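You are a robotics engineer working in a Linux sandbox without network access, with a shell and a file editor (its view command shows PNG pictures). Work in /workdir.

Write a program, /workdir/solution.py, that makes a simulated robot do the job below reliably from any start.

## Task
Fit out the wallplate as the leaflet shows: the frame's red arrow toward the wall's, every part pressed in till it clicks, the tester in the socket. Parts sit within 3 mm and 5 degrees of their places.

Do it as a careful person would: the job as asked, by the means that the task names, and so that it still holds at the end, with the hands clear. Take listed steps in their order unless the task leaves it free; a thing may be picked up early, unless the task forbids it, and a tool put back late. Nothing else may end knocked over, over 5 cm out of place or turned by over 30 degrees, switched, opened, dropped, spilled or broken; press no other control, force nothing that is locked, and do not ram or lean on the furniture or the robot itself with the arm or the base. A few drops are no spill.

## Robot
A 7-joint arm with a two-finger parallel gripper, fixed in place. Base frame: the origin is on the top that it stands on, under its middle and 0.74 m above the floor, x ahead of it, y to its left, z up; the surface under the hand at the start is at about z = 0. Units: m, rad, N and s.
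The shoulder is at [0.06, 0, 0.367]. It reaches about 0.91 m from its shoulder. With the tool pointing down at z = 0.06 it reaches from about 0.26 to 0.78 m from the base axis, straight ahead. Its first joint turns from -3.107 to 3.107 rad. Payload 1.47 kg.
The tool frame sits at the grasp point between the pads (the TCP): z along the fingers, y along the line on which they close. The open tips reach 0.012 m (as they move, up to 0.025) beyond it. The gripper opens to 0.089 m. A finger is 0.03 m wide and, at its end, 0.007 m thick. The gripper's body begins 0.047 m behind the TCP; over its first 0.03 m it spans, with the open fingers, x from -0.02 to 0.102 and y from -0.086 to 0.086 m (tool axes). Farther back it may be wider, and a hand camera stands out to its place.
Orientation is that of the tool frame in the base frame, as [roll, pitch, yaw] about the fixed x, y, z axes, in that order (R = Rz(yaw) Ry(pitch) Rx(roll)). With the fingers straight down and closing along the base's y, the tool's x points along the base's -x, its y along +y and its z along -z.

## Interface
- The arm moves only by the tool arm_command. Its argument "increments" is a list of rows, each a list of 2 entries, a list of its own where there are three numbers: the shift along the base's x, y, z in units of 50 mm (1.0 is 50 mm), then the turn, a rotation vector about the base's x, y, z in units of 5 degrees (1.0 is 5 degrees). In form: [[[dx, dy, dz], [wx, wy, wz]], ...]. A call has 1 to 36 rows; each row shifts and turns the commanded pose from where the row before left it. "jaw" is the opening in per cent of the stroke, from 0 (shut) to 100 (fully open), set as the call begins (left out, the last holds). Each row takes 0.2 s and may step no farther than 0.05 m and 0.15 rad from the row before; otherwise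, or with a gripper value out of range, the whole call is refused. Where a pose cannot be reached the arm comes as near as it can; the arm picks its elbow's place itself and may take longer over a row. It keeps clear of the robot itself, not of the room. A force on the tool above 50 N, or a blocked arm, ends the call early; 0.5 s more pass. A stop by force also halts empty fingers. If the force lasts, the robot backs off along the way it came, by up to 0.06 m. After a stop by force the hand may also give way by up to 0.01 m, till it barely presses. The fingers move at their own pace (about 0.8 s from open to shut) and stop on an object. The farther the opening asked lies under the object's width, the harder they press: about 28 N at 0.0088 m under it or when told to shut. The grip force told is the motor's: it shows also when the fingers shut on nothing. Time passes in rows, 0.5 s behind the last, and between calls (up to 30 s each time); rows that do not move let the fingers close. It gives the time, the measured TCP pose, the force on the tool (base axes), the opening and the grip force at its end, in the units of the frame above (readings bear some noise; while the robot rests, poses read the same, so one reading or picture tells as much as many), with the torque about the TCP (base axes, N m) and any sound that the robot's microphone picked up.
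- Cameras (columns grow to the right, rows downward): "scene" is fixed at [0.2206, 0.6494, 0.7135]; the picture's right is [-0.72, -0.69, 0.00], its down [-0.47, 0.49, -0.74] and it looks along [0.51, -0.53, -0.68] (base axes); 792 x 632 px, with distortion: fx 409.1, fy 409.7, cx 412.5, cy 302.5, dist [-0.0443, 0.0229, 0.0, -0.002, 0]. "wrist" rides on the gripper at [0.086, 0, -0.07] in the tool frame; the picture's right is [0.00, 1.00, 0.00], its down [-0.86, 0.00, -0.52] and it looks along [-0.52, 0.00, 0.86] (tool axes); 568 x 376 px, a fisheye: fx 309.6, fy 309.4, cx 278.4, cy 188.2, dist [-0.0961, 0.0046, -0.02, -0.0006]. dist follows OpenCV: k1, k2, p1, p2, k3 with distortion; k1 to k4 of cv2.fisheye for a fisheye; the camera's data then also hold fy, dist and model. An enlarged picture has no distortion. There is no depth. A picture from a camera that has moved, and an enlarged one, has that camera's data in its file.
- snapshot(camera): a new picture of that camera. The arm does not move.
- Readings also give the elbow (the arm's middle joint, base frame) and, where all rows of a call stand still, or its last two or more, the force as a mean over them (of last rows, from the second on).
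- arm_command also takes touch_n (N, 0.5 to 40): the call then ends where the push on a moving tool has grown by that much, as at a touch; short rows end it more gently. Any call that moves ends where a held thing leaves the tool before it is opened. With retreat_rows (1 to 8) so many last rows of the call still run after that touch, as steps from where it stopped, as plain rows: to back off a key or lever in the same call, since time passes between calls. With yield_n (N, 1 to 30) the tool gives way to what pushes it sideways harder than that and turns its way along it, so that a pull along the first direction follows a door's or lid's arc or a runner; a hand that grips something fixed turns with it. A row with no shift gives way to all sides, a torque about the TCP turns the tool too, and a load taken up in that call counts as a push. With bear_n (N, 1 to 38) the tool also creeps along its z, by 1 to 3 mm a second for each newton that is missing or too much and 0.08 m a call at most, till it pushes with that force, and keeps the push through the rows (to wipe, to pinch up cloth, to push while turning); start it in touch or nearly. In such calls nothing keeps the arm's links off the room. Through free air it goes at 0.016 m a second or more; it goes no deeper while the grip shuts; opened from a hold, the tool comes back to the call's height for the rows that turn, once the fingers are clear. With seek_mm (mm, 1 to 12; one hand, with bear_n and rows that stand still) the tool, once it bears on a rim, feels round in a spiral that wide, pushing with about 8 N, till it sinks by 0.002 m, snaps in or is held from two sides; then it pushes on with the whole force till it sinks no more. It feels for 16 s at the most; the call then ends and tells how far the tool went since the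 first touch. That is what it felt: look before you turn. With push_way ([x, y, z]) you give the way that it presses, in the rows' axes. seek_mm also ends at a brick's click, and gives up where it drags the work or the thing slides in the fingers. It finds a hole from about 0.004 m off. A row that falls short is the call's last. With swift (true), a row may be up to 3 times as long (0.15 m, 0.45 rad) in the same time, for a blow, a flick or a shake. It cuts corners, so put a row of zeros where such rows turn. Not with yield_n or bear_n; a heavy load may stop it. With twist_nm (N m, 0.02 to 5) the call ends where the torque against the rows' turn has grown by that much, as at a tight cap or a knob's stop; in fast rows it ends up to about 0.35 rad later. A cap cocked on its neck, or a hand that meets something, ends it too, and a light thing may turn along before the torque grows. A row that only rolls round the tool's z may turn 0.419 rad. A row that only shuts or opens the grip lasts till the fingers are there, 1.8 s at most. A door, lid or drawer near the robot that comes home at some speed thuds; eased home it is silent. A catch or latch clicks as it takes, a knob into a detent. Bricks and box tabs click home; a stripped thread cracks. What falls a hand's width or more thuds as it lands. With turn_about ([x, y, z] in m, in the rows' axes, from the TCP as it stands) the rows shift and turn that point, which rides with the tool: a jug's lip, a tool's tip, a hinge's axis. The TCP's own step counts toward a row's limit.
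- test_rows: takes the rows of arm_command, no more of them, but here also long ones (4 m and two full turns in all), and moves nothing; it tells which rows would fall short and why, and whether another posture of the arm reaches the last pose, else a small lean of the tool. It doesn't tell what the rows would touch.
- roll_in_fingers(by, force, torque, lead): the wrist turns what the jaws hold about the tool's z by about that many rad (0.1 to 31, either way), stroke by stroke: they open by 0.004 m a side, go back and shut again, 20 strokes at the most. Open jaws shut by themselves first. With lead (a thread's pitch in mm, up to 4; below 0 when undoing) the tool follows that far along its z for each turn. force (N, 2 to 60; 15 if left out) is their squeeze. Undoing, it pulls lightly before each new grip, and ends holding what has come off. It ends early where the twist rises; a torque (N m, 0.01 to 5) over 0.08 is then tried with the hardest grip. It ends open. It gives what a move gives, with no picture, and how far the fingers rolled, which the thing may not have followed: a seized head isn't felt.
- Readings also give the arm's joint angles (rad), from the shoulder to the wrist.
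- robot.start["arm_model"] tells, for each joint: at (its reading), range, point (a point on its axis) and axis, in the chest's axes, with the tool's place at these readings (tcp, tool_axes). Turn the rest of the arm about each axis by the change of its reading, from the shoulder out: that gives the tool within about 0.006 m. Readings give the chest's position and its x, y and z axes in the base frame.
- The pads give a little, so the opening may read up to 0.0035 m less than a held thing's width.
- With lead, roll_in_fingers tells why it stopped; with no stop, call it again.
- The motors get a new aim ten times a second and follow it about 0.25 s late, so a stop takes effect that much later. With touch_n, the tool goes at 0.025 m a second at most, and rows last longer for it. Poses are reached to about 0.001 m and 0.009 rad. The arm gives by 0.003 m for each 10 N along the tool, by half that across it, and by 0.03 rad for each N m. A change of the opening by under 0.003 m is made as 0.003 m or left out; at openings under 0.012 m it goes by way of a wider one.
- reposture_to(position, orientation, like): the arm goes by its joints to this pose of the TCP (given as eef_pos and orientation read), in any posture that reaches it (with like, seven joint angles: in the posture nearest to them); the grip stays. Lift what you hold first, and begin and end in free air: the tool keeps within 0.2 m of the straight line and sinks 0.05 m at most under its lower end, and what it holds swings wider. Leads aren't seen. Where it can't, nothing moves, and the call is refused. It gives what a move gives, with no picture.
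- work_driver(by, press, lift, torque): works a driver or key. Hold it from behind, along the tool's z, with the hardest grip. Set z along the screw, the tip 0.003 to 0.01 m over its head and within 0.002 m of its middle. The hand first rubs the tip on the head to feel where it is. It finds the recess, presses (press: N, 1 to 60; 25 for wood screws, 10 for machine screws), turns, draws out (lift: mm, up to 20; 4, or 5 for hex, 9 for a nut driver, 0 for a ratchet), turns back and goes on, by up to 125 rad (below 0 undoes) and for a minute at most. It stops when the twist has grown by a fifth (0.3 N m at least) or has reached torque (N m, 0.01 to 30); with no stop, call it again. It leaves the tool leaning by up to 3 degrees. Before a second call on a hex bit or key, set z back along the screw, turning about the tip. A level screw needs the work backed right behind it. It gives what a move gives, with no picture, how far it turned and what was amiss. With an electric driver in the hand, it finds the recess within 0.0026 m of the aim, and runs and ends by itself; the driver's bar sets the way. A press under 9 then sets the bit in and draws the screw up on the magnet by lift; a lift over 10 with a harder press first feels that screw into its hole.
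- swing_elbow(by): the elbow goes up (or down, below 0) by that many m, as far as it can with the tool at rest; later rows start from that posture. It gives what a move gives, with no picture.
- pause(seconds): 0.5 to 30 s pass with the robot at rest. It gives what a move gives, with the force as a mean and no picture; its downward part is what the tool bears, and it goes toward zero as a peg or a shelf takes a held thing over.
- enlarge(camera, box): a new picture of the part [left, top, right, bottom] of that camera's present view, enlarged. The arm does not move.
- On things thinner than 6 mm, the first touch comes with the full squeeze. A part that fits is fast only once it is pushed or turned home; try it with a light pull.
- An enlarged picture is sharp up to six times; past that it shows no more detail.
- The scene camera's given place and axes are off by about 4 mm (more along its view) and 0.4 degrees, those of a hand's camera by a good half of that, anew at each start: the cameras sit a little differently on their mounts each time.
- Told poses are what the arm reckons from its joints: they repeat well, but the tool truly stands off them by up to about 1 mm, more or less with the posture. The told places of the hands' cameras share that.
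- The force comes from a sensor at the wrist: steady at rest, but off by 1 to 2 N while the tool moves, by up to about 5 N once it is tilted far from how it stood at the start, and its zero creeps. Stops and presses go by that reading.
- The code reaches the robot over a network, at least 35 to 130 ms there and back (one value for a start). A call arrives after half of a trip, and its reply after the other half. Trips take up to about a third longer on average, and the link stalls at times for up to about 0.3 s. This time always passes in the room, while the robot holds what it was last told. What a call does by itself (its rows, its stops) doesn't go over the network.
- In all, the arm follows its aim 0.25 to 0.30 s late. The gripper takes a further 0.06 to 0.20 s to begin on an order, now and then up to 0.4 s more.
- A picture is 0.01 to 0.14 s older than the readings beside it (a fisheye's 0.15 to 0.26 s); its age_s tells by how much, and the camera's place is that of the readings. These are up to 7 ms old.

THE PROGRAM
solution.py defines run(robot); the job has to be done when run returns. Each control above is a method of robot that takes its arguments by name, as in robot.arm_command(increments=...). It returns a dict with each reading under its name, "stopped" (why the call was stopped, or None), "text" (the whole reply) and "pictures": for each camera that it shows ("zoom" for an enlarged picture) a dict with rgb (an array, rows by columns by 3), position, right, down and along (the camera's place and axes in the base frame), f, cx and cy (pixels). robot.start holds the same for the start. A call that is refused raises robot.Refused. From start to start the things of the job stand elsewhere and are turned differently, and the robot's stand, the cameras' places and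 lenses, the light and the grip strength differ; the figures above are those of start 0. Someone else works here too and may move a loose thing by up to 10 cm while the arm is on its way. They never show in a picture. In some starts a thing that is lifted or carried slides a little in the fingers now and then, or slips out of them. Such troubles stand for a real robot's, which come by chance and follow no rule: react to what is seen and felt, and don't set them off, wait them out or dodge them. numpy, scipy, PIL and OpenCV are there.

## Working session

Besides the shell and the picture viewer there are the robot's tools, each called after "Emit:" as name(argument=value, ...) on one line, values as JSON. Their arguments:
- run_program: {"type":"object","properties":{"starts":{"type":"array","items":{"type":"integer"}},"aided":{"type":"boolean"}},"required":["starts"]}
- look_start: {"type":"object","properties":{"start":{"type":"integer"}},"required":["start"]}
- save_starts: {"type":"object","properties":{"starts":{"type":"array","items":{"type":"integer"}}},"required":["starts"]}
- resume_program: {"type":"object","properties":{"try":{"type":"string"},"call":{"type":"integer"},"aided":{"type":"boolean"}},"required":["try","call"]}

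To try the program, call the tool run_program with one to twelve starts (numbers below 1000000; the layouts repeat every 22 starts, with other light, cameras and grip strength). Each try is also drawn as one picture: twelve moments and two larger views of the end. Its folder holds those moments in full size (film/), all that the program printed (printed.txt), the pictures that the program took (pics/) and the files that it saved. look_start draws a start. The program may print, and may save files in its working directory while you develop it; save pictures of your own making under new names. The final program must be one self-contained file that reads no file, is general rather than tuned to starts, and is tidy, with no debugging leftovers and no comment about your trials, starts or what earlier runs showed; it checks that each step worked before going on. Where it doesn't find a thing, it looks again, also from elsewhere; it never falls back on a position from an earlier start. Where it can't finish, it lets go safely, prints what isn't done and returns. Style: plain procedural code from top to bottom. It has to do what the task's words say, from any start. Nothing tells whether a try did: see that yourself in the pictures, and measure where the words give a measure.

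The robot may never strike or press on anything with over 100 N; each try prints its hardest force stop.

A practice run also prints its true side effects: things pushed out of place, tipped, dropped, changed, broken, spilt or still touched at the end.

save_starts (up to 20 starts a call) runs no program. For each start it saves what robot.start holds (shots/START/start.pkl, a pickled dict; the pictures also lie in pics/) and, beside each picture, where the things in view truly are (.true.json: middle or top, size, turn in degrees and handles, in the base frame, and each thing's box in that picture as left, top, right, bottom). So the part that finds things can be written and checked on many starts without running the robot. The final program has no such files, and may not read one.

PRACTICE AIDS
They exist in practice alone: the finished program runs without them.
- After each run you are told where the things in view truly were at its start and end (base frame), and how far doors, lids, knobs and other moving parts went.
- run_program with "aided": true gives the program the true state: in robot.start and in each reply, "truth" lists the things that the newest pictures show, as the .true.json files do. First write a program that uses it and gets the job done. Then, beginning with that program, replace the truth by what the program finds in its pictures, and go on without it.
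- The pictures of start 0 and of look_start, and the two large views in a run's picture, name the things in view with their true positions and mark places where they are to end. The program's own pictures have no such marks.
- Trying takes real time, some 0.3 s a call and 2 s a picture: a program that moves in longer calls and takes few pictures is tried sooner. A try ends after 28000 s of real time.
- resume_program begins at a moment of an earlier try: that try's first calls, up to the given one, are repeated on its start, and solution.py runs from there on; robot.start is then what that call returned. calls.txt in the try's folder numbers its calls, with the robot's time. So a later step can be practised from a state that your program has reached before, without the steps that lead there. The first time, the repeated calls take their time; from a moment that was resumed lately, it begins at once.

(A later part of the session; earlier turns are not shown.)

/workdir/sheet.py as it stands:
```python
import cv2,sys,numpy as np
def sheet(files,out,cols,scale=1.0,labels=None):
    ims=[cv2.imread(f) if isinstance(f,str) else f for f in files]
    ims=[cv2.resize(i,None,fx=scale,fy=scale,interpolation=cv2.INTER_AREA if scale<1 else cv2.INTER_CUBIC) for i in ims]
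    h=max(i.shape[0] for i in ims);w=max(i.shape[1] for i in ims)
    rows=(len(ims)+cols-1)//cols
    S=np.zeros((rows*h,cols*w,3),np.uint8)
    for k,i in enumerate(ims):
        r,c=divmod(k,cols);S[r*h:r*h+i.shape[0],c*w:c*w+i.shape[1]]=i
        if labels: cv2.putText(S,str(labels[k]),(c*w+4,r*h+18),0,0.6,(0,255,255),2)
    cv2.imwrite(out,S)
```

```bash
cd /workdir && ls && cat s1_shapes.py
```

```text
col0.py
dev.py
dims.py
dims2.py
dims3.py
eng0.py
pics
rect.py
runs
s1_shapes.py
s2_vision.py
sheet.py
shots
solution.py
start0
t1.py
t2.py
t3.py
t4.py
t5.py
tmp
x1.py
x2.py
x3.py
x4.py
x5.py
x6.py
x7.py
x8.py
xh.py
xlib.py
xs.py
"""Fits out the wallplate: frame, six modules, cover, tester and knob.

Lengths are in mm, and poses are 4 x 4 matrices in the base frame. The wall's own frame has
x to the right, y along its red arrow and z up from its face. Parts are found by matching
their shapes to the hand camera's pictures, and moves are planned over a height map.
"""
import itertools
from functools import lru_cache
from types import SimpleNamespace

import cv2
import numpy as np
from scipy.spatial import ConvexHull
from scipy.spatial.transform import Rotation


# ---------------------------------------------------------------- geometry

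inverse = np.linalg.inv
UP = np.array([0.0, 0.0, 1.0])


def unit(v):
    return np.asarray(v) / np.linalg.norm(v, axis=-1, keepdims=True)


def pose(axes, place=(0, 0, 0)):
    T = np.eye(4)
    T[:3, :3], T[:3, 3] = axes, place
    return T


def shift(x=0, y=0, z=0):
    return pose(np.eye(3), (x, y, z))


def turn(x=0, y=0, z=0):
    """The turn by a rotation vector in degrees."""
    return pose(cv2.Rodrigues(np.radians([x, y, z]))[0])


def nudge(step):
    return shift(*step[:3]) @ turn(*step[3:])


def turned(T):
    """The rotation vector of a pose, in degrees."""
    return Rotation.from_matrix(T[..., :3, :3]).as_rotvec(degrees=True)


def moved(T, points):
    return points @ np.swapaxes(T[..., :3, :3], -1, -2) + T[..., None, :3, 3]


def heading(v):
    return np.degrees(np.arctan2(v[1], v[0]))


def facing(along, across, place=(0, 0, 0)):
    """The pose with z along one direction and y as near as can be to another."""
    z = unit(along)
    x = unit(np.cross(across, z))
    return pose(np.array([x, np.cross(z, x), z]).T, place)


# ---------------------------------------------------------------- shapes

# Each paint: its range of warmth, its greenness at both ends of that, and its range of brightness.
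# All are logarithms of the colour against white.
PAINTS = {
    "top": ((-0.04, 0.08), (0.115, 0.09), (-1.6, -0.2)),
    "dark": ((-0.06, 0.08), (0.0, 0.0), (-3.0, -0.65)),
    "grey": ((-0.12, 0.03), (0.0, 0.0), (-1.1, -0.1)),
    "white": ((-0.05, 0.12), (-0.005, 0.01), (-0.45, 0.7)),
    "red": ((0.45, 1.8), (-0.25, -0.45), (-1.9, -0.1)),
    "orange": ((0.45, 1.7), (-0.11, 0.14), (-1.4, 0.2)),
    "yellow": ((0.4, 2.4), (0.05, 0.77), (-1.6, 0.2)),
    "blue": ((-1.1, -0.35), (0.11, 0.0), (-1.5, -0.1)),
    "brass": ((0.15, 0.8), (0.02, 0.17), (-1.6, 0.4)),
}
PAINT = {name: i for i, name in enumerate(PAINTS)}


def solid(points, paint):
    """A convex body, by its corners, faces and edges."""
    points = np.asarray(points, float)
    hull = ConvexHull(points)
    faces = hull.equations
    edges = [np.delete(corners, k) for i, corners in enumerate(hull.simplices)
             for k, j in enumerate(hull.neighbors[i]) if j > i and faces[i, :3] @ faces[j, :3] < 0.9999]
    return SimpleNamespace(corners=points[hull.vertices], faces=np.unique(faces.round(5) + 0.0, axis=0),
                           edges=points[np.array(edges)], paint=PAINT[paint])


def block(xs, ys, zs, paint, bevel=0):
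    corners = np.array(list(itertools.product(xs, ys, zs)), float)
    inward = np.sign(corners.mean(0) - corners) * bevel
    return solid(np.vstack([corners + inward * mask for mask in 1 - np.eye(3)]), paint)


def prism(outline, zs, paint, T=np.eye(4)):
    return solid(moved(T, np.array([(x, y, z) for x, y in outline for z in zs])), paint)


def circle(radius, x=0, y=0, sides=10):
    angles = np.arange(sides) * 2 * np.pi / sides
    return np.c_[x + radius * np.cos(angles), y + radius * np.sin(angles)]


def both(half):
    return -half, half


def grille(xs, ys, zs, paint):
    """Crossed bars, which lie between the first and second of xs, the third and fourth, and so on."""
    return ([block(bar, (ys[0], ys[-1]), zs, paint) for bar in np.reshape(xs, (-1, 2))]
            + [block((xs[0], xs[-1]), bar, zs, paint) for bar in np.reshape(ys, (-1, 2))])


def mirrored(*values):
    return [-v for v in values[::-1]] + list(values)


def shape(solids, spacing=2.0):
    """Solids packed for casting rays, with points strewn along their edges."""
    counts = [len(s.faces) for s in solids]
    edges = np.vstack([s.edges for s in solids])
    runs = edges[:, 1] - edges[:, 0]
    shares = [(np.arange(n) + 0.5) / max(n, 1) for n in (np.linalg.norm(runs, axis=1) / spacing + 0.6).astype(int)]
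    edge = np.repeat(np.arange(len(edges)), [len(s) for s in shares])
    corners = np.vstack([s.corners for s in solids])
    middle = (corners.min(0) + corners.max(0)) / 2
    return SimpleNamespace(
        solids=solids, corners=corners, middle=middle, radius=np.linalg.norm(corners - middle, axis=1).max(),
        faces=np.vstack([s.faces for s in solids]).astype(np.float32), starts=np.cumsum([0] + counts),
        paints=np.array([s.paint for s in solids] + [-1]),
        marks=edges[edge, 0] + np.concatenate(shares)[:, None] * runs[edge], runs=unit(runs[edge]))


def cast(body, T, eye, rays):
    """How far rays from the eye go till they meet a body at pose T, and the paint and face that they meet."""
    eye, rays = (eye - T[:3, 3]) @ T[:3, :3], (rays @ T[:3, :3]).astype(np.float32)
    far, paint, face = np.full(len(rays), 1e6), np.full(len(rays), -1), np.zeros(len(rays), int)
    aim = body.middle - eye
    near = np.flatnonzero((rays @ aim) ** 2 > aim @ aim - body.radius ** 2)
    slopes = body.faces[:, :3] @ rays[near].T + np.float32(1e-12)
    depths = -(body.faces @ np.append(eye, 1)).astype(np.float32)[:, None] / slopes
    entries, exits = np.where(slopes < 0, depths, -1), np.where(slopes < 0, np.inf, depths)
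    for i, (a, b) in enumerate(zip(body.starts, body.starts[1:])):
        entry = entries[a:b].max(0)
        hit = (entry > 0) & (entry < exits[a:b].min(0)) & (entry < far[near])
        far[near[hit]], paint[near[hit]] = entry[hit], body.paints[i]
        face[near[hit]] = a + entries[a:b, hit].argmax(0)
    return far, paint, face


def module_shape(paint, front):
    """A module: z points out of its face, from the underside of its head."""
    screws = [prism(circle(2.6, x, -13), both(10.5), "brass", turn(x=90)) for x in both(11)]
    body = block(both(20.5), both(10.2), (-22, 0), "dark", 0 if paint == "red" else 0.6)
    tabs = [block(xs, both(6.95), (0, 1.5), paint) for xs in ((-23.45, -20), (20, 23.45))]
    head = block(both(21), both(11.8), (0, 0.5 if paint == "red" else 8.5), paint)
    return shape([body, head] + tabs + screws + front)


def socket_front():
    rim = [prism([(sx * 21, 0), (sx * 18.2, 0), (sx * 10.8, sy * 8.6), (sx * 10.8, sy * 11.8), (sx * 21, sy * 11.8)],
                 (0, 8.5), "red") for sx in both(1) for sy in both(1)]
    rim += [block(both(21), ys, (0, 8.5), "red") for ys in ((-11.8, -8.6), (8.6, 11.8))]
    return rim + [prism(circle(2.4, x, y), (0, 0.6), "dark") for x, y in PINS]


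def tester_shape():
    """The tester: z points from its nose to its lamps, and its middle pin is set off toward y."""
    nose = [(17.6, 0), (10.5, 8.05), (-10.5, 8.05), (-17.6, 0), (-10.5, -8.05), (10.5, -8.05)]
    return shape([block(both(19), both(11), (9, 45), "orange", 1.6), prism(nose, (0, 10), "orange")]
                 + [prism(circle(2, x, y, 8), (-19, 0), "brass") for x, y in PINS]
                 + [block(both(12.1), both(11.1), (z - 1, z + 1), "dark") for z in (22, 27, 32)])


def arrow(half, foot, tip):
    return prism([(-half, foot), (half, foot), (0, tip)], (-0.5, 0.05), "red")


PINS = ((-9.5, 0), (0, 3), (9.5, 0))
WALL_HEIGHT = 52.5
SHAPES = {
    "wall": shape(grille(mirrored(51.7, 100), mirrored(51.7, 85), (-12, 0), "white")
                  + grille(mirrored(49.7, 51.7), mirrored(49.7, 51.7), (-WALL_HEIGHT, 0), "yellow")
                  + [block(both(50), both(50), (-WALL_HEIGHT, -48.5), "yellow"), arrow(7.7, 68, 82)]
                  + [block(xs, both(85), (-WALL_HEIGHT, -12), "brass") for xs in ((-100, -80), (80, 100))], 4),
    "frame": shape(grille(mirrored(4.1, 45.9, 56),
                          mirrored(10.6, 13.8, 35, 56), (-2.5, 0), "grey")
                   + grille(mirrored(4.1, 45.9, 49.3), mirrored(10.6, 13.8, 35, 49.3), (-12.5, -2), "grey")
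                   + [arrow(6, 40, 50)], 4),
    "cover": shape(grille(mirrored(3.1, 46.8, 62), mirrored(37.1, 62), (-5.9, 0), "white")
                   + grille(mirrored(58, 62), mirrored(58, 62), (-11, -5), "white"), 4),
    "black": module_shape("dark", [prism(circle(4.6), (8, 17.5), "brass")]),
    "yellow": module_shape("yellow", [prism(circle(8, sides=14), (8, 9.9), "dark")]),
    "white": module_shape("white", [block(both(19.7), both(9.3), (8, 9.4), "white")]),
    "red": module_shape("red", socket_front()),
    "blue": module_shape("blue", [prism(circle(3), (8, 18.5), "grey")]),
    "tester": tester_shape(),
    "knob": shape([solid([(*p, z) for r, z in ((10.1, 0), (9.8, 13), (8.8, 15)) for p in circle(r, sides=20)], "white"),
                   prism(circle(3), (-0.1, 1), "dark")], 3),
}
MODULES = ("black", "yellow", "white", "red", "blue")


def tip_reach(gap):
    """How far the fingertips reach past the TCP at an opening."""
    return np.sqrt(55 ** 2 - (gap / 2 - 9) ** 2) - 30


@lru_cache(maxsize=None)
def hand_shape(gap):
    """The fingers (first two solids), their links and the gripper's body, in the tool frame."""
    tip, pad = tip_reach(gap), gap / 2
    knuckle_y, knuckle_z = np.interp(gap, (0, 44, 89), (52, 72, 86)), np.interp(gap, (0, 44, 89), (-40, -50, -68))
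    plate = [(-16, tip - 41), (16, tip - 41), (16, tip - 2.5), (13.5, tip), (-13.5, tip), (-16, tip - 2.5)]
    link = [(pad, tip - 41), (pad + 17, tip - 32), (knuckle_y - 5, knuckle_z + 6), (knuckle_y, knuckle_z - 6),
            (40, -85), (12, -60)]
    solids = [solid([(x, side * y, z) for x, z in plate for y in (pad, pad + 6.5)], "dark") for side in both(1)]
    for side in both(1):
        solids.append(block(both(8), (side * pad, side * (pad + 13.5)), (tip - 45, tip - 7), "dark"))
        solids.append(solid([(x, side * y, z) for y, z in link for x in both(11)], "dark"))
    body = [(sx * x, sy * y, z) for x, y, z in ((24, 40, -46), (28, 52, -70), (38, 25, -110), (28, 52, -183),
                                                (38, 25, -183)) for sx in both(1) for sy in both(1)]
    return shape(solids + [solid(body, "white"), block((-56, -30), both(16), (-118, -82), "dark")], 6)


CAMERA_BODY = shape([solid([(x, y, z) for x, z in ((110, -87), (98, -66), (75, -79), (37, -112), (37, -132))
                            for y in both(13)], "dark")], 6)
```

```bash
cd /workdir && cat s2_vision.py && cat dev.py
```

```text
# ---------------------------------------------------------------- seeing

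CAMERA = facing((-0.517, 0, 0.856), (-0.856, 0, -0.517), (86, 0, -70))
TOP_COLOUR = np.array([0.55, 0.615, 0.55])
HALF_TURN = turn(z=180)

eyes = SimpleNamespace(fix=np.eye(4), white=np.full(3, 180.0))


def picture(data, gap):
    """A picture of the hand camera, with the place that is told for it."""
    told = facing(data["along"], data["down"], 1000 * np.array(data["position"]))
    return SimpleNamespace(rgb=data["rgb"], told=told, hand=hand_shape(round(gap)), lens=data.get("dist"),
                           focus=np.array([data["f"], data.get("fy", data["f"])]),
                           centre=np.array([data["cx"], data["cy"]]))


def eye_of(pic):
    return (pic.told @ eyes.fix)[:3, 3]


def pixels(pic, points, fix=None):
    """Where points show in a picture, and whether they are inside it."""
    local = moved(inverse(pic.told @ (eyes.fix if fix is None else fix)), points)
    off = np.hypot(local[..., 0], local[..., 1]) + 1e-9
    angle = np.arctan2(off, local[..., 2])
    if pic.lens is None:
        spread = np.tan(np.minimum(angle, 1.5))
    else:
        spread = angle * np.polyval([*pic.lens[::-1], 1], np.minimum(angle, 1.1) ** 2)
    at = local[..., :2] * (spread / off)[..., None] * pic.focus + pic.centre
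    inside = (angle < 1.05) & (at > 1).all(-1) & (at < np.array(pic.rgb.shape[1::-1]) - 2).all(-1)
    return at.astype(np.float32), inside


def sample(image, at):
    return cv2.remap(image, at[..., 0], at[..., 1], cv2.INTER_LINEAR, borderMode=cv2.BORDER_REPLICATE)


def blurred(pic, sigma):
    return cv2.GaussianBlur(pic.rgb, (0, 0), sigma).astype(np.float32)


def balance_white(pic):
    """Takes the light's colour and strength from the green top."""
    rgb = blurred(pic, 2).reshape(-1, 3) + 1
    green = np.log(rgb) @ [-0.5, 1, -0.5]
    top = (green > 0.06) & (green < 0.2) & (rgb[:, 1] > np.maximum(rgb[:, 0], 50))
    if top.mean() > 0.03:
        eyes.white = np.median(rgb[top], axis=0) / TOP_COLOUR


def paint_fits(rgb):
    """How well each colour agrees with each paint, from 0 to 1."""
    logs = np.log(rgb / eyes.white.astype(np.float32) + 0.06)
    light = logs.mean(-1)
    warm, green = logs[..., 0] - logs[..., 2], logs[..., 1] - (logs[..., 0] + logs[..., 2]) / 2
    costs = np.stack([((warm - np.clip(warm, *warmth)) / 0.08) ** 2
                      + ((green - np.interp(warm, warmth, greenness)) / (0.025 + 0.02 * abs(warm))) ** 2
                      + ((light - np.clip(light, *brightness)) / 0.12) ** 2
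                      for warmth, greenness, brightness in PAINTS.values()], -1)
    return np.exp((costs.min(-1, keepdims=True) - costs) / 4).astype(np.float32)


def cast_all(things, eye, rays):
    """The nearest of several things along each ray: its distance, and its paint, or else the top's."""
    far, paint = np.full(len(rays), 1e6), np.full(len(rays), PAINT["top"])
    for body, T in things:
        distance, met, _ = cast(body, T, eye, rays)
        paint, far = np.where(distance < far, met, paint), np.minimum(far, distance)
    return far, paint


def behind_hand(pic, rays):
    """How far rays go till they meet the hand that took the picture."""
    return cast(pic.hand, pic.told @ inverse(CAMERA), eye_of(pic), rays)[0]


def patch(pic, centre, half, step, known):
    """A square of rays round a point, with what a guess gains by showing each paint along each ray."""
    eye = eye_of(pic)
    reach = np.linalg.norm(centre - eye)
    axes = facing(centre - eye, pic.told[:3, 1])[:3, :3]
    line = np.arange(-round(half / step), round(half / step) + 1) * step
    points = centre + line[None, :, None] * axes[:, 0] + line[:, None, None] * axes[:, 1]
    at, inside = pixels(pic, points)
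    rays = unit(points - eye)
    fits = paint_fits(sample(blurred(pic, max(0.3, 0.35 * step * pic.focus[0] / reach)), at))
    far, paint = cast_all(known, eye, rays.reshape(-1, 3))
    hidden = (far < reach - 25) | (behind_hand(pic, rays.reshape(-1, 3)) < 1e5)
    seen = inside & ~hidden.reshape(inside.shape)
    expected = np.take_along_axis(fits, paint.reshape(*seen.shape, 1), -1)
    gains = (fits - np.maximum(expected, 0.5)) * seen[..., None] * np.float32(step ** 2)
    return SimpleNamespace(eye=eye, reach=reach, step=step, rays=rays, fits=fits, gains=gains, seen=seen)


def match(pic, body, guesses, scope, step, known, plane=UP):
    """Slides each guessed pose along a plane to where its paints fit best. Gives (gain, pose), best first."""
    centre = moved(guesses[0], body.middle[None])[0]
    view = patch(pic, centre, body.radius + scope, step, known)
    margin = round(scope / step)
    size = len(view.rays) - 2 * margin
    rays = view.rays[margin:margin + size, margin:margin + size].reshape(-1, 3)
    ahead = unit(centre - view.eye)
    paints = np.unique(body.paints[:-1])
    found = []
    for T in guesses:
        middle = moved(T, body.middle[None])[0]
        level = (middle - view.eye) @ plane
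        T = shift(*(view.eye + ahead * level / (ahead @ plane) - middle)) @ T
        drawn = cast(body, T, view.eye, rays)[1].reshape(size, size)
        gain = sum(cv2.matchTemplate(view.gains[..., p], (drawn == p).astype(np.float32), cv2.TM_CCORR)
                   for p in paints)
        row, column = np.unravel_index(gain.argmax(), gain.shape)
        ray = view.rays[row + size // 2, column + size // 2]
        found.append((gain.max(), shift(*(level * (ray / (ray @ plane) - ahead / (ahead @ plane)))) @ T))
    return sorted(found, key=lambda item: -item[0])


def judge(pic, body, T, known):
    """A pose's gain, how well its paints agree with the picture, and the share of it that is in view."""
    step = max(body.radius / 50, 0.7 * np.linalg.norm(T[:3, 3] - eye_of(pic)) / pic.focus[0])
    view = patch(pic, moved(T, body.middle[None])[0], body.radius, step, known)
    drawn = cast(body, T, view.eye, view.rays.reshape(-1, 3))[1].reshape(view.seen.shape)
    rows, columns = np.nonzero((drawn >= 0) & view.seen)
    shown = rows, columns, drawn[rows, columns]
    return view.gains[shown].sum(), view.fits[shown].sum() / (len(rows) + 1), len(rows) / (drawn >= 0).sum()


def edges_seen(pic, body, T, known):
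    """The body's edge points that should show in a picture, and how plainly."""
    eye = eye_of(pic)
    rays = moved(T, body.marks) - eye
    reach = np.linalg.norm(rays, axis=1)
    aside = 0.15 * unit(np.cross(body.runs @ T[:3, :3].T, rays))
    (far1, paint1, face1), (far2, paint2, face2) = (cast(body, T, eye, unit(rays + s * aside)) for s in both(1))
    crease = (body.faces[face1, :3] * body.faces[face2, :3]).sum(1) < 0.5
    weight = np.where(paint1 != paint2, 1.0, np.where((abs(far1 - far2) > 2) | crease, 0.4, 0))
    index = np.flatnonzero((weight > 0) & (abs(np.minimum(far1, far2) - reach) < 0.9)
                           & pixels(pic, rays + eye)[1])
    cover = np.minimum(cast_all(known, eye, unit(rays[index]))[0], behind_hand(pic, unit(rays[index])))
    index = index[cover > reach[index] - 3]
    return index, weight[index]


def find_edges(pic, image, body, T, index, scope):
    """The picture's edges beside the body's: their pixels, their normals in mm per pixel, and which are clear."""
    points = moved(T, body.marks[index])
    at = pixels(pic, points)[0]
    along = unit(pixels(pic, points + body.runs[index] @ T[:3, :3].T)[0] - at)
    across = along[:, ::-1] * np.float32([-1, 1])
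    grain = np.linalg.norm(points.mean(0) - eye_of(pic)) / pic.focus[0]
    span = int(scope / grain) + 2
    steps = np.arange(-span - 2, span + 3, dtype=np.float32)
    lines = at[:, None] + steps[:, None] * across[:, None]
    profile = sum(sample(image, lines + k * along[:, None]) for k in (-2, 0, 2)) / 3
    slope = np.linalg.norm(profile[:, 2:] - profile[:, :-2], axis=2)
    before, middle, after = slope[:, :-2], slope[:, 1:-1], slope[:, 2:]
    peaks = (middle >= before) & (middle >= after) & (middle > 0.06)
    best = np.arange(len(at)), (peaks * np.sqrt(middle) * np.exp(-(steps[2:-2] / span) ** 2)).argmax(1)
    bend = before[best] - 2 * middle[best] + after[best]
    offset = steps[2:-2][best[1]] + np.clip((before[best] - after[best]) / (2 * bend - 1e-6), -1, 1)
    return at + offset[:, None] * across, across * grain, peaks[best]


def refine(pics, body, T, known, slack, axes=np.eye(3), scopes=(2.5, 1.5, 1.0, 0.6), calibrate=False):
    """Fits a pose to the pictures' edges. Slack is how far it may shift and turn along the given axes.

    Gives the pose and the share of its outline that lies on an edge. Can fit the camera's mount as well.
    """
    pivot = pose(axes, moved(T, body.middle[None])[0])
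    slack = np.array([*slack, 2, 2, 2, 0.3, 0.3, 0.3] if calibrate else slack, float)
    images = [np.log(blurred(pic, 1) + 20) for pic in pics]

    def state(x):
        return pivot @ nudge(x[:6]) @ inverse(pivot) @ T, nudge(x[6:]) if calibrate else eyes.fix

    def misses(x):
        at, fix = state(x)
        return np.concatenate([((pixels(pic, moved(at, body.marks[index]), fix)[0] - spot) * normal).sum(1)
                               for pic, index, _, spot, normal, _ in seen])

    x = np.zeros(len(slack))
    for scope in scopes:
        at, eyes.fix = state(x)
        seen = []
        for pic, image in zip(pics, images):
            index, weight = edges_seen(pic, body, at, known)
            if len(index) > 10:
                seen.append((pic, index, weight, *find_edges(pic, image, body, at, index, scope)))
        if not seen:
            return T, 0.0
        weight, clear = (np.concatenate([entry[k] for entry in seen]) for k in (2, 5))
        miss = misses(x)
        slopes = np.array([(misses(x + 0.1 * e) - miss) / 0.1 for e in np.eye(len(x))]).T
        for _ in range(4):
            trust = 8 * weight * clear / (1 + (3 * miss / scope) ** 2) ** 2
            step = np.linalg.solve(slopes.T * trust @ slopes + np.diag(slack ** -2),
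                                   -slopes.T @ (trust * miss) - x / slack ** 2)
            x, miss = x + step, miss + slopes @ step
    at, eyes.fix = state(x)
    return at, (clear & (abs(miss) < 0.5))[weight == 1].sum() / ((weight == 1).sum() + 1)


def rests(kind):
    """The ways a part can lie, the usual first, each on z = 0 with its middle over the origin."""
    tilts = {"wall": [turn()], "frame": [turn()], "cover": [turn()], "knob": [turn(), turn(x=180), turn(x=91)],
             "tester": [turn(x=90), turn(y=90), turn(x=180)]}.get(kind)
    if tilts is None:
        tilts = [turn(x=85.5), turn(), turn(y=82.4), turn(y=151) if kind in ("black", "blue") else turn(x=180)]
    body = SHAPES[kind]
    return [shift(*-moved(T, body.middle[None])[0, :2], -moved(T, body.corners)[:, 2].min()) @ T for T in tilts]


def guesses_at(kind, place, ways):
    """A part's poses at a place, in the given ways of lying and all round."""
    def headings(rest):
        if abs(rest[2, 2]) < 0.99:
            return range(0, 360, 15)
        return [0] if kind == "knob" else range(0, 180, 10)
    return [shift(*place) @ turn(z=angle) @ rest for rest in ways for angle in headings(rest)]


def right_way_round(pics, kind, T, known):
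    """Of a pose and its half turn, the one that the pictures favour, and by how much."""
    gains = [sum(judge(pic, SHAPES[kind], guess, known)[0] for pic in pics) for guess in (T, T @ HALF_TURN)]
    return T if gains[0] >= gains[1] else T @ HALF_TURN, abs(gains[0] - gains[1])


def recognise(pic, kind, guesses, scope, known):
    """The best of the guessed poses of a resting part, fitted closely, and how sure it is, from 0 to 1."""
    body, results = SHAPES[kind], []
    for _, rough in match(pic, body, guesses, scope, body.radius / 20, known)[:3]:
        pivot = shift(*moved(rough, body.middle[None])[0])
        near = [pivot @ turn(z=angle) @ inverse(pivot) @ rough for angle in (0, -2.5, 2.5, -5, 5, -7.5, 7.5)]
        results.append(match(pic, body, near, body.radius / 10, body.radius / 40, known)[0])
    T = max(results, key=lambda item: item[0])[1]
    T, outline = refine([pic], body, T, known, (5, 5, 0.03, 0.1, 0.1, 10))
    _, agreement, in_view = judge(pic, body, T, known)
    return T, outline * agreement * min(1, 2 * in_view)
import os;os.environ['OPENBLAS_NUM_THREADS']='1'
import pickle,time,sys,glob,json
exec(''.join(open(f).read() for f in sorted(glob.glob('/workdir/s[0-9]_*.py'))))
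from sheet import sheet
KIND={'grey support frame':'frame','white cover plate':'cover','white dimmer knob':'knob','orange socket tester':'tester','white switch module':'white','blue dimmer module':'blue','yellow bell push module':'yellow','black aerial module':'black','red socket module':'red'}
SETS=(0,3,5,8,10,11,12,13,15,18,20,21)
def load(s):
    D=pickle.load(open(f'/workdir/runs/013_start{s}/pics.pkl','rb'));D['W'][:3,3]*=1000
    P=[]
    for p in D['pics']:
        q=picture(p,p['width']*1000);q.tag=p['tag'];q.thing=p.get('thing');q.truth=p.get('truth');P.append(q)
    return D,P
def draw(pic,body,T,known=(),im=None):
    im=np.ascontiguousarray(pic.rgb[:,:,::-1]).copy() if im is None else im
    idx,w=edges_seen(pic,body,T,known)
    for a,b in zip(pixels(pic,moved(T,body.marks[idx]))[0],w): cv2.circle(im,tuple(np.round(a*16).astype(int)),24,(0,255,0) if b==1 else (255,0,255),-1,cv2.LINE_AA,4)
    return im
COL=np.array([(0,110,0),(30,30,30),(150,120,120),(255,255,255),(0,0,255),(0,128,255),(0,255,255),(255,0,0),(60,110,150)],np.uint8)
def labels(pic): return COL[paint_fits(blurred(pic,1)).argmax(-1)]
```

```bash
cd /workdir && cat xlib.py && cat x7.py
```

```text
import numpy as np, cv2, pickle
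from scipy.spatial.transform import Rotation as Rot

def unit(v):
    v=np.asarray(v,float); return v/np.linalg.norm(v)
def pose(R=np.eye(3),p=(0,0,0)):
    T=np.eye(4);T[:3,:3]=R;T[:3,3]=p;return T
def rv(v): return Rot.from_rotvec(v).as_matrix()
def rz(a): return rv([0,0,a])
ARM={}
def set_arm(start):
    m=start['arm_model']; c=np.array(start['chest position'])
    ARM.update(at=np.array(m['at']),lim=np.array(m['range']),pt=np.array(m['point'])+c,ax=np.array([unit(a) for a in m['axis']]),
               T=pose(Rot.from_matrix(np.array(m['tool_axes']).T).as_matrix(),np.array(m['tcp'])+c))
def fk(q):
    q=np.atleast_2d(q);n=len(q)
    R=np.tile(np.eye(3),(n,1,1));p=np.zeros((n,3));pts=[];axs=[]
    for j in range(7):
        a=ARM['ax'][j];c=ARM['pt'][j]
        pts.append(R@c+p);axs.append(R@a)
        K=np.cross(np.eye(3),a);d=(q[:,j]-ARM['at'][j])[:,None,None]
        Rj=np.eye(3)+np.sin(d)*K+(1-np.cos(d))*(K@K)
        p=p+np.einsum('nij,nj->ni',R,c-Rj@c);R=R@Rj
    T=np.tile(np.eye(4),(n,1,1));T[:,:3,:3]=R@ARM['T'][:3,:3];T[:,:3,3]=R@ARM['T'][:3,3]+p
    return T,np.stack(pts,1),np.stack(axs,1)
def ik(T,q,iters=60):
    q=np.array(np.atleast_2d(q),float);T=np.broadcast_to(T,(len(q),4,4))
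    for i in range(iters):
        F,pts,axs=fk(q)
        e=np.concatenate([T[:,:3,3]-F[:,:3,3],0.3*Rot.from_matrix(T[:,:3,:3]@F[:,:3,:3].transpose(0,2,1)).as_rotvec()],1)
        J=np.concatenate([np.cross(axs,F[:,None,:3,3]-pts),0.3*axs],2).transpose(0,2,1)
        dq=np.einsum('nji,nj->ni',J,np.linalg.solve(J@J.transpose(0,2,1)+2e-4*np.eye(6),e[...,None])[...,0])
        dq*=np.minimum(1,0.4/(np.abs(dq).max(1,keepdims=True)+1e-9))
        q=np.clip(q+dq,ARM['lim'][:,0]+0.05,ARM['lim'][:,1]-0.05)
    return q,np.linalg.norm(e,axis=1)
def tool(r): return pose(Rot.from_euler('xyz',r['orientation']).as_matrix(),r['eef_pos'])
def solve(T):
    az=np.arctan2(T[1,3],T[0,3]-0.06)
    seeds=np.array([[az,0.2,0,1.6,j5,j6,j7] for j7 in (-2.4,-0.8,0.8,2.4) for j5,j6 in ((0,1.2),(0,0.3),(1,1),(-1,1))])
    q,e=ik(T,seeds)
    cost=e*1000+np.abs(q[:,2])+0.3*np.abs(q[:,4])+0.2*np.abs(q[:,6])
    k=np.argmin(cost);return q[k],e[k]
def down(yaw,lean=0,lean_az=0):
    """tool x axis toward yaw, fingers leaned by lean toward azimuth lean_az"""
    R=rz(yaw)@np.diag([1.,-1,-1])
    return rv(lean*np.array([np.sin(lean_az),-np.cos(lean_az),0]))@R
CAM=pose(np.array([[0,1,0],[-0.856,0,-0.517],[-0.517,0,0.856]]).T,[0.086,0,-0.07])
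CAM[:3,:3]=Rot.from_matrix(CAM[:3,:3]).as_matrix()
def campose(p): return pose(Rot.from_matrix(np.array([p['right'],p['down'],p['along']]).T).as_matrix(),p['position'])
def project(p,X,C=None):
    C=campose(p) if C is None else C
    Y=(np.asarray(X)-C[:3,3])@C[:3,:3];x=Y[...,:2]/Y[...,2:]
    d=p.get('dist')
    if p.get('model')=='fisheye':
        r=np.linalg.norm(Y[...,:2],axis=-1,keepdims=True)+1e-12;t=np.arctan2(r,Y[...,2:])
        x=Y[...,:2]/r*t*(1+d[0]*t**2+d[1]*t**4+d[2]*t**6+d[3]*t**8)
    elif d is not None:
        r2=(x**2).sum(-1,keepdims=True);a,b=x[...,:1],x[...,1:]
        x=x*(1+d[0]*r2+d[1]*r2**2+d[4]*r2**3)+np.concatenate([2*d[2]*a*b+d[3]*(r2+2*a*a),d[2]*(r2+2*b*b)+2*d[3]*a*b],-1)
    return x*[p['f'],p.get('fy',p['f'])]+[p['cx'],p['cy']]
class S: pass
def line(robot,T,jaw=None,step=0.04,**kw):
    T0=tool(S.r);d=T[:3,3]-T0[:3,3];w=Rot.from_matrix(T[:3,:3]@T0[:3,:3].T).as_rotvec()
    n=int(max(1,np.ceil(np.linalg.norm(d)/step),np.ceil(np.linalg.norm(w)/0.12)))
    if jaw is not None: kw['jaw']=jaw
    S.r=robot.arm_command(increments=[[(d/n/0.05).tolist(),(w/n/np.radians(5)).tolist()]]*n,**kw)
    return S.r
def jump(robot,T):
    q,e=solve(T)
    if e>0.002: print('no ik',e);return False
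    try: S.r=robot.reposture_to(position=T[:3,3].tolist(),orientation=Rot.from_matrix(T[:3,:3]).as_euler('xyz').tolist(),like=q.tolist())
    except robot.Refused as x: print('refused',x);return False
    return True
def zoom(robot,cam,X,half,tag=None):
    p=dict(robot.start['pictures'][cam])
    C=tool(S.r)@CAM if cam=='wrist' else campose(p)
    u=project(p,X,C);s=half*p['f']/np.linalg.norm(X-C[:3,3]);h,w=p['rgb'].shape[:2]
    box=[int(max(0,u[0]-s)),int(max(0,u[1]-s)),int(min(w,u[0]+s)),int(min(h,u[1]+s))]
    z=robot.enlarge(camera=cam,box=box)['pictures']['zoom'];z['tool']=tool(S.r);z['tag']=tag;z['box']=box;z['width']=S.r['grip_width'];z['cam']=cam;z['q']=S.r['joint angles']
    S.pics.append(z);return z
def begin(robot):
    set_arm(robot.start);S.r=robot.start;S.pics=[]
def brief(r): return {k:v for k,v in r.items() if k not in('text','pictures','truth','chest position','chest axes')}
def inv(T): return np.linalg.inv(T)
def quickwall(pics):
    best=(-9,)
    xs=np.arange(0.0,0.9,0.004);ys=np.arange(-0.7,0.7,0.004);X,Y=np.meshgrid(xs,ys)
    for p in pics:
        u=project(p,np.stack([X,Y,0*X+0.0525],-1)).astype(np.float32)
        im=cv2.remap(p['rgb'],u[...,0],u[...,1],cv2.INTER_LINEAR).astype(np.float32)+1;L=np.log(im)
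        y=((L[...,0]-L[...,2]>0.6)&(L[...,1]-L[...,2]>0.45)&(im[...,0]>50)).astype(np.float32)
        w=((im.min(-1)>125)&(np.abs(L[...,0]-L[...,2])<0.25)&(L[...,1]-(L[...,0]+L[...,2])/2<0.06)).astype(np.float32)
        red=L[...,0]-L[...,1]
        a,b=np.meshgrid(np.arange(-36,37)*0.004,np.arange(-36,37)*0.004)
        for yaw in np.radians(np.arange(0,180,3)):
            c,s=np.cos(yaw),np.sin(yaw);x_,y_=c*a+s*b,-s*a+c*b
            box=(abs(x_)<0.05)&(abs(y_)<0.05);top=(abs(x_)<0.1)&(abs(y_)<0.085);rim=(abs(x_)<0.112)&(abs(y_)<0.097)&~top
            sc=cv2.filter2D(y,-1,(box/box.sum()).astype(np.float32))+cv2.filter2D(w,-1,((top&~box)/(top&~box).sum()-0.5*rim/rim.sum()).astype(np.float32))
            i,j=np.unravel_index(sc.argmax(),sc.shape)
            if sc[i,j]>best[0]:
                r=[cv2.getRectSubPix(red,(5,5),(float(j-sg*s*18.3),float(i+sg*c*18.3))).max() for sg in (1,-1)]
                best=(sc[i,j],xs[j],ys[i],yaw+(np.pi if r[1]>r[0] else 0))
    return pose(rz(best[3]),[best[1],best[2],0.0525]),best[0]
def run(robot):
    begin(robot)
    W,sc=quickwall(robot.start['pictures'].values());print(W[:3,3],sc)
    u=tool(S.r);u[2,3]=0.34;line(robot,u)
    a0=np.arctan2(W[1,3],W[0,3]-0.06);seen=[];out=dict(W=W,things=[],start={k:v for k,v in robot.start.items() if k!='truth'})
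    for az,r in ((-45,0.37),(0,0.37),(45,0.37),(40,0.48),(22,0.62),(0,0.55),(-25,0.55),(-40,0.48)):
        a=a0+np.radians(az);C=np.array([0.06+r*np.cos(a),r*np.sin(a),0.42])
        C-=W[:3,1]*max(0,(C-W[:3,3])@W[:3,1]-0.17)
        R=down(a,np.radians(31 if r>0.4 else 0),a);T=pose(R,C-R@CAM[:3,3])
        if not jump(robot,T): continue
        rep=robot.snapshot(camera='wrist');p=rep['pictures']['wrist'];p.update(tag='survey',cam='wrist',tool=tool(S.r),truth=rep['truth'],width=S.r['grip_width']);S.pics.append(p)
        if az in (0,-25,50): zoom(robot,'wrist',W[:3,3],0.14,'wall')
        for t in rep['truth']:
            X=np.array(t['centre']);u=project(p,X)
            if t['name']=='leaflet' or any(np.linalg.norm(X-x)<0.01 for x in seen) or not(60<u[0]<500 and 25<u[1]<240): continue
            if t['yaw']%45==0 and t['tilt']==0 and np.random.rand()<0.6 and max(t['size'])<0.1 and 'knob' not in t['name']: seen.append(X);continue
            seen.append(X);out['things'].append(t);zoom(robot,'wrist',X,0.1 if max(t['size'])>0.1 else 0.055,t['name'])['thing']=t
    for k in range(4):
        R=down(a0+k*np.pi/2-np.pi/2);T=pose(R,W[:3,3]+[0,0,0.17]+R[:,0]*-0.02)
        if jump(robot,T): zoom(robot,'wrist',W[:3,3],0.13,'wallnear')
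    out['pics']=S.pics
    pickle.dump(out,open('pics.pkl','wb'))
```

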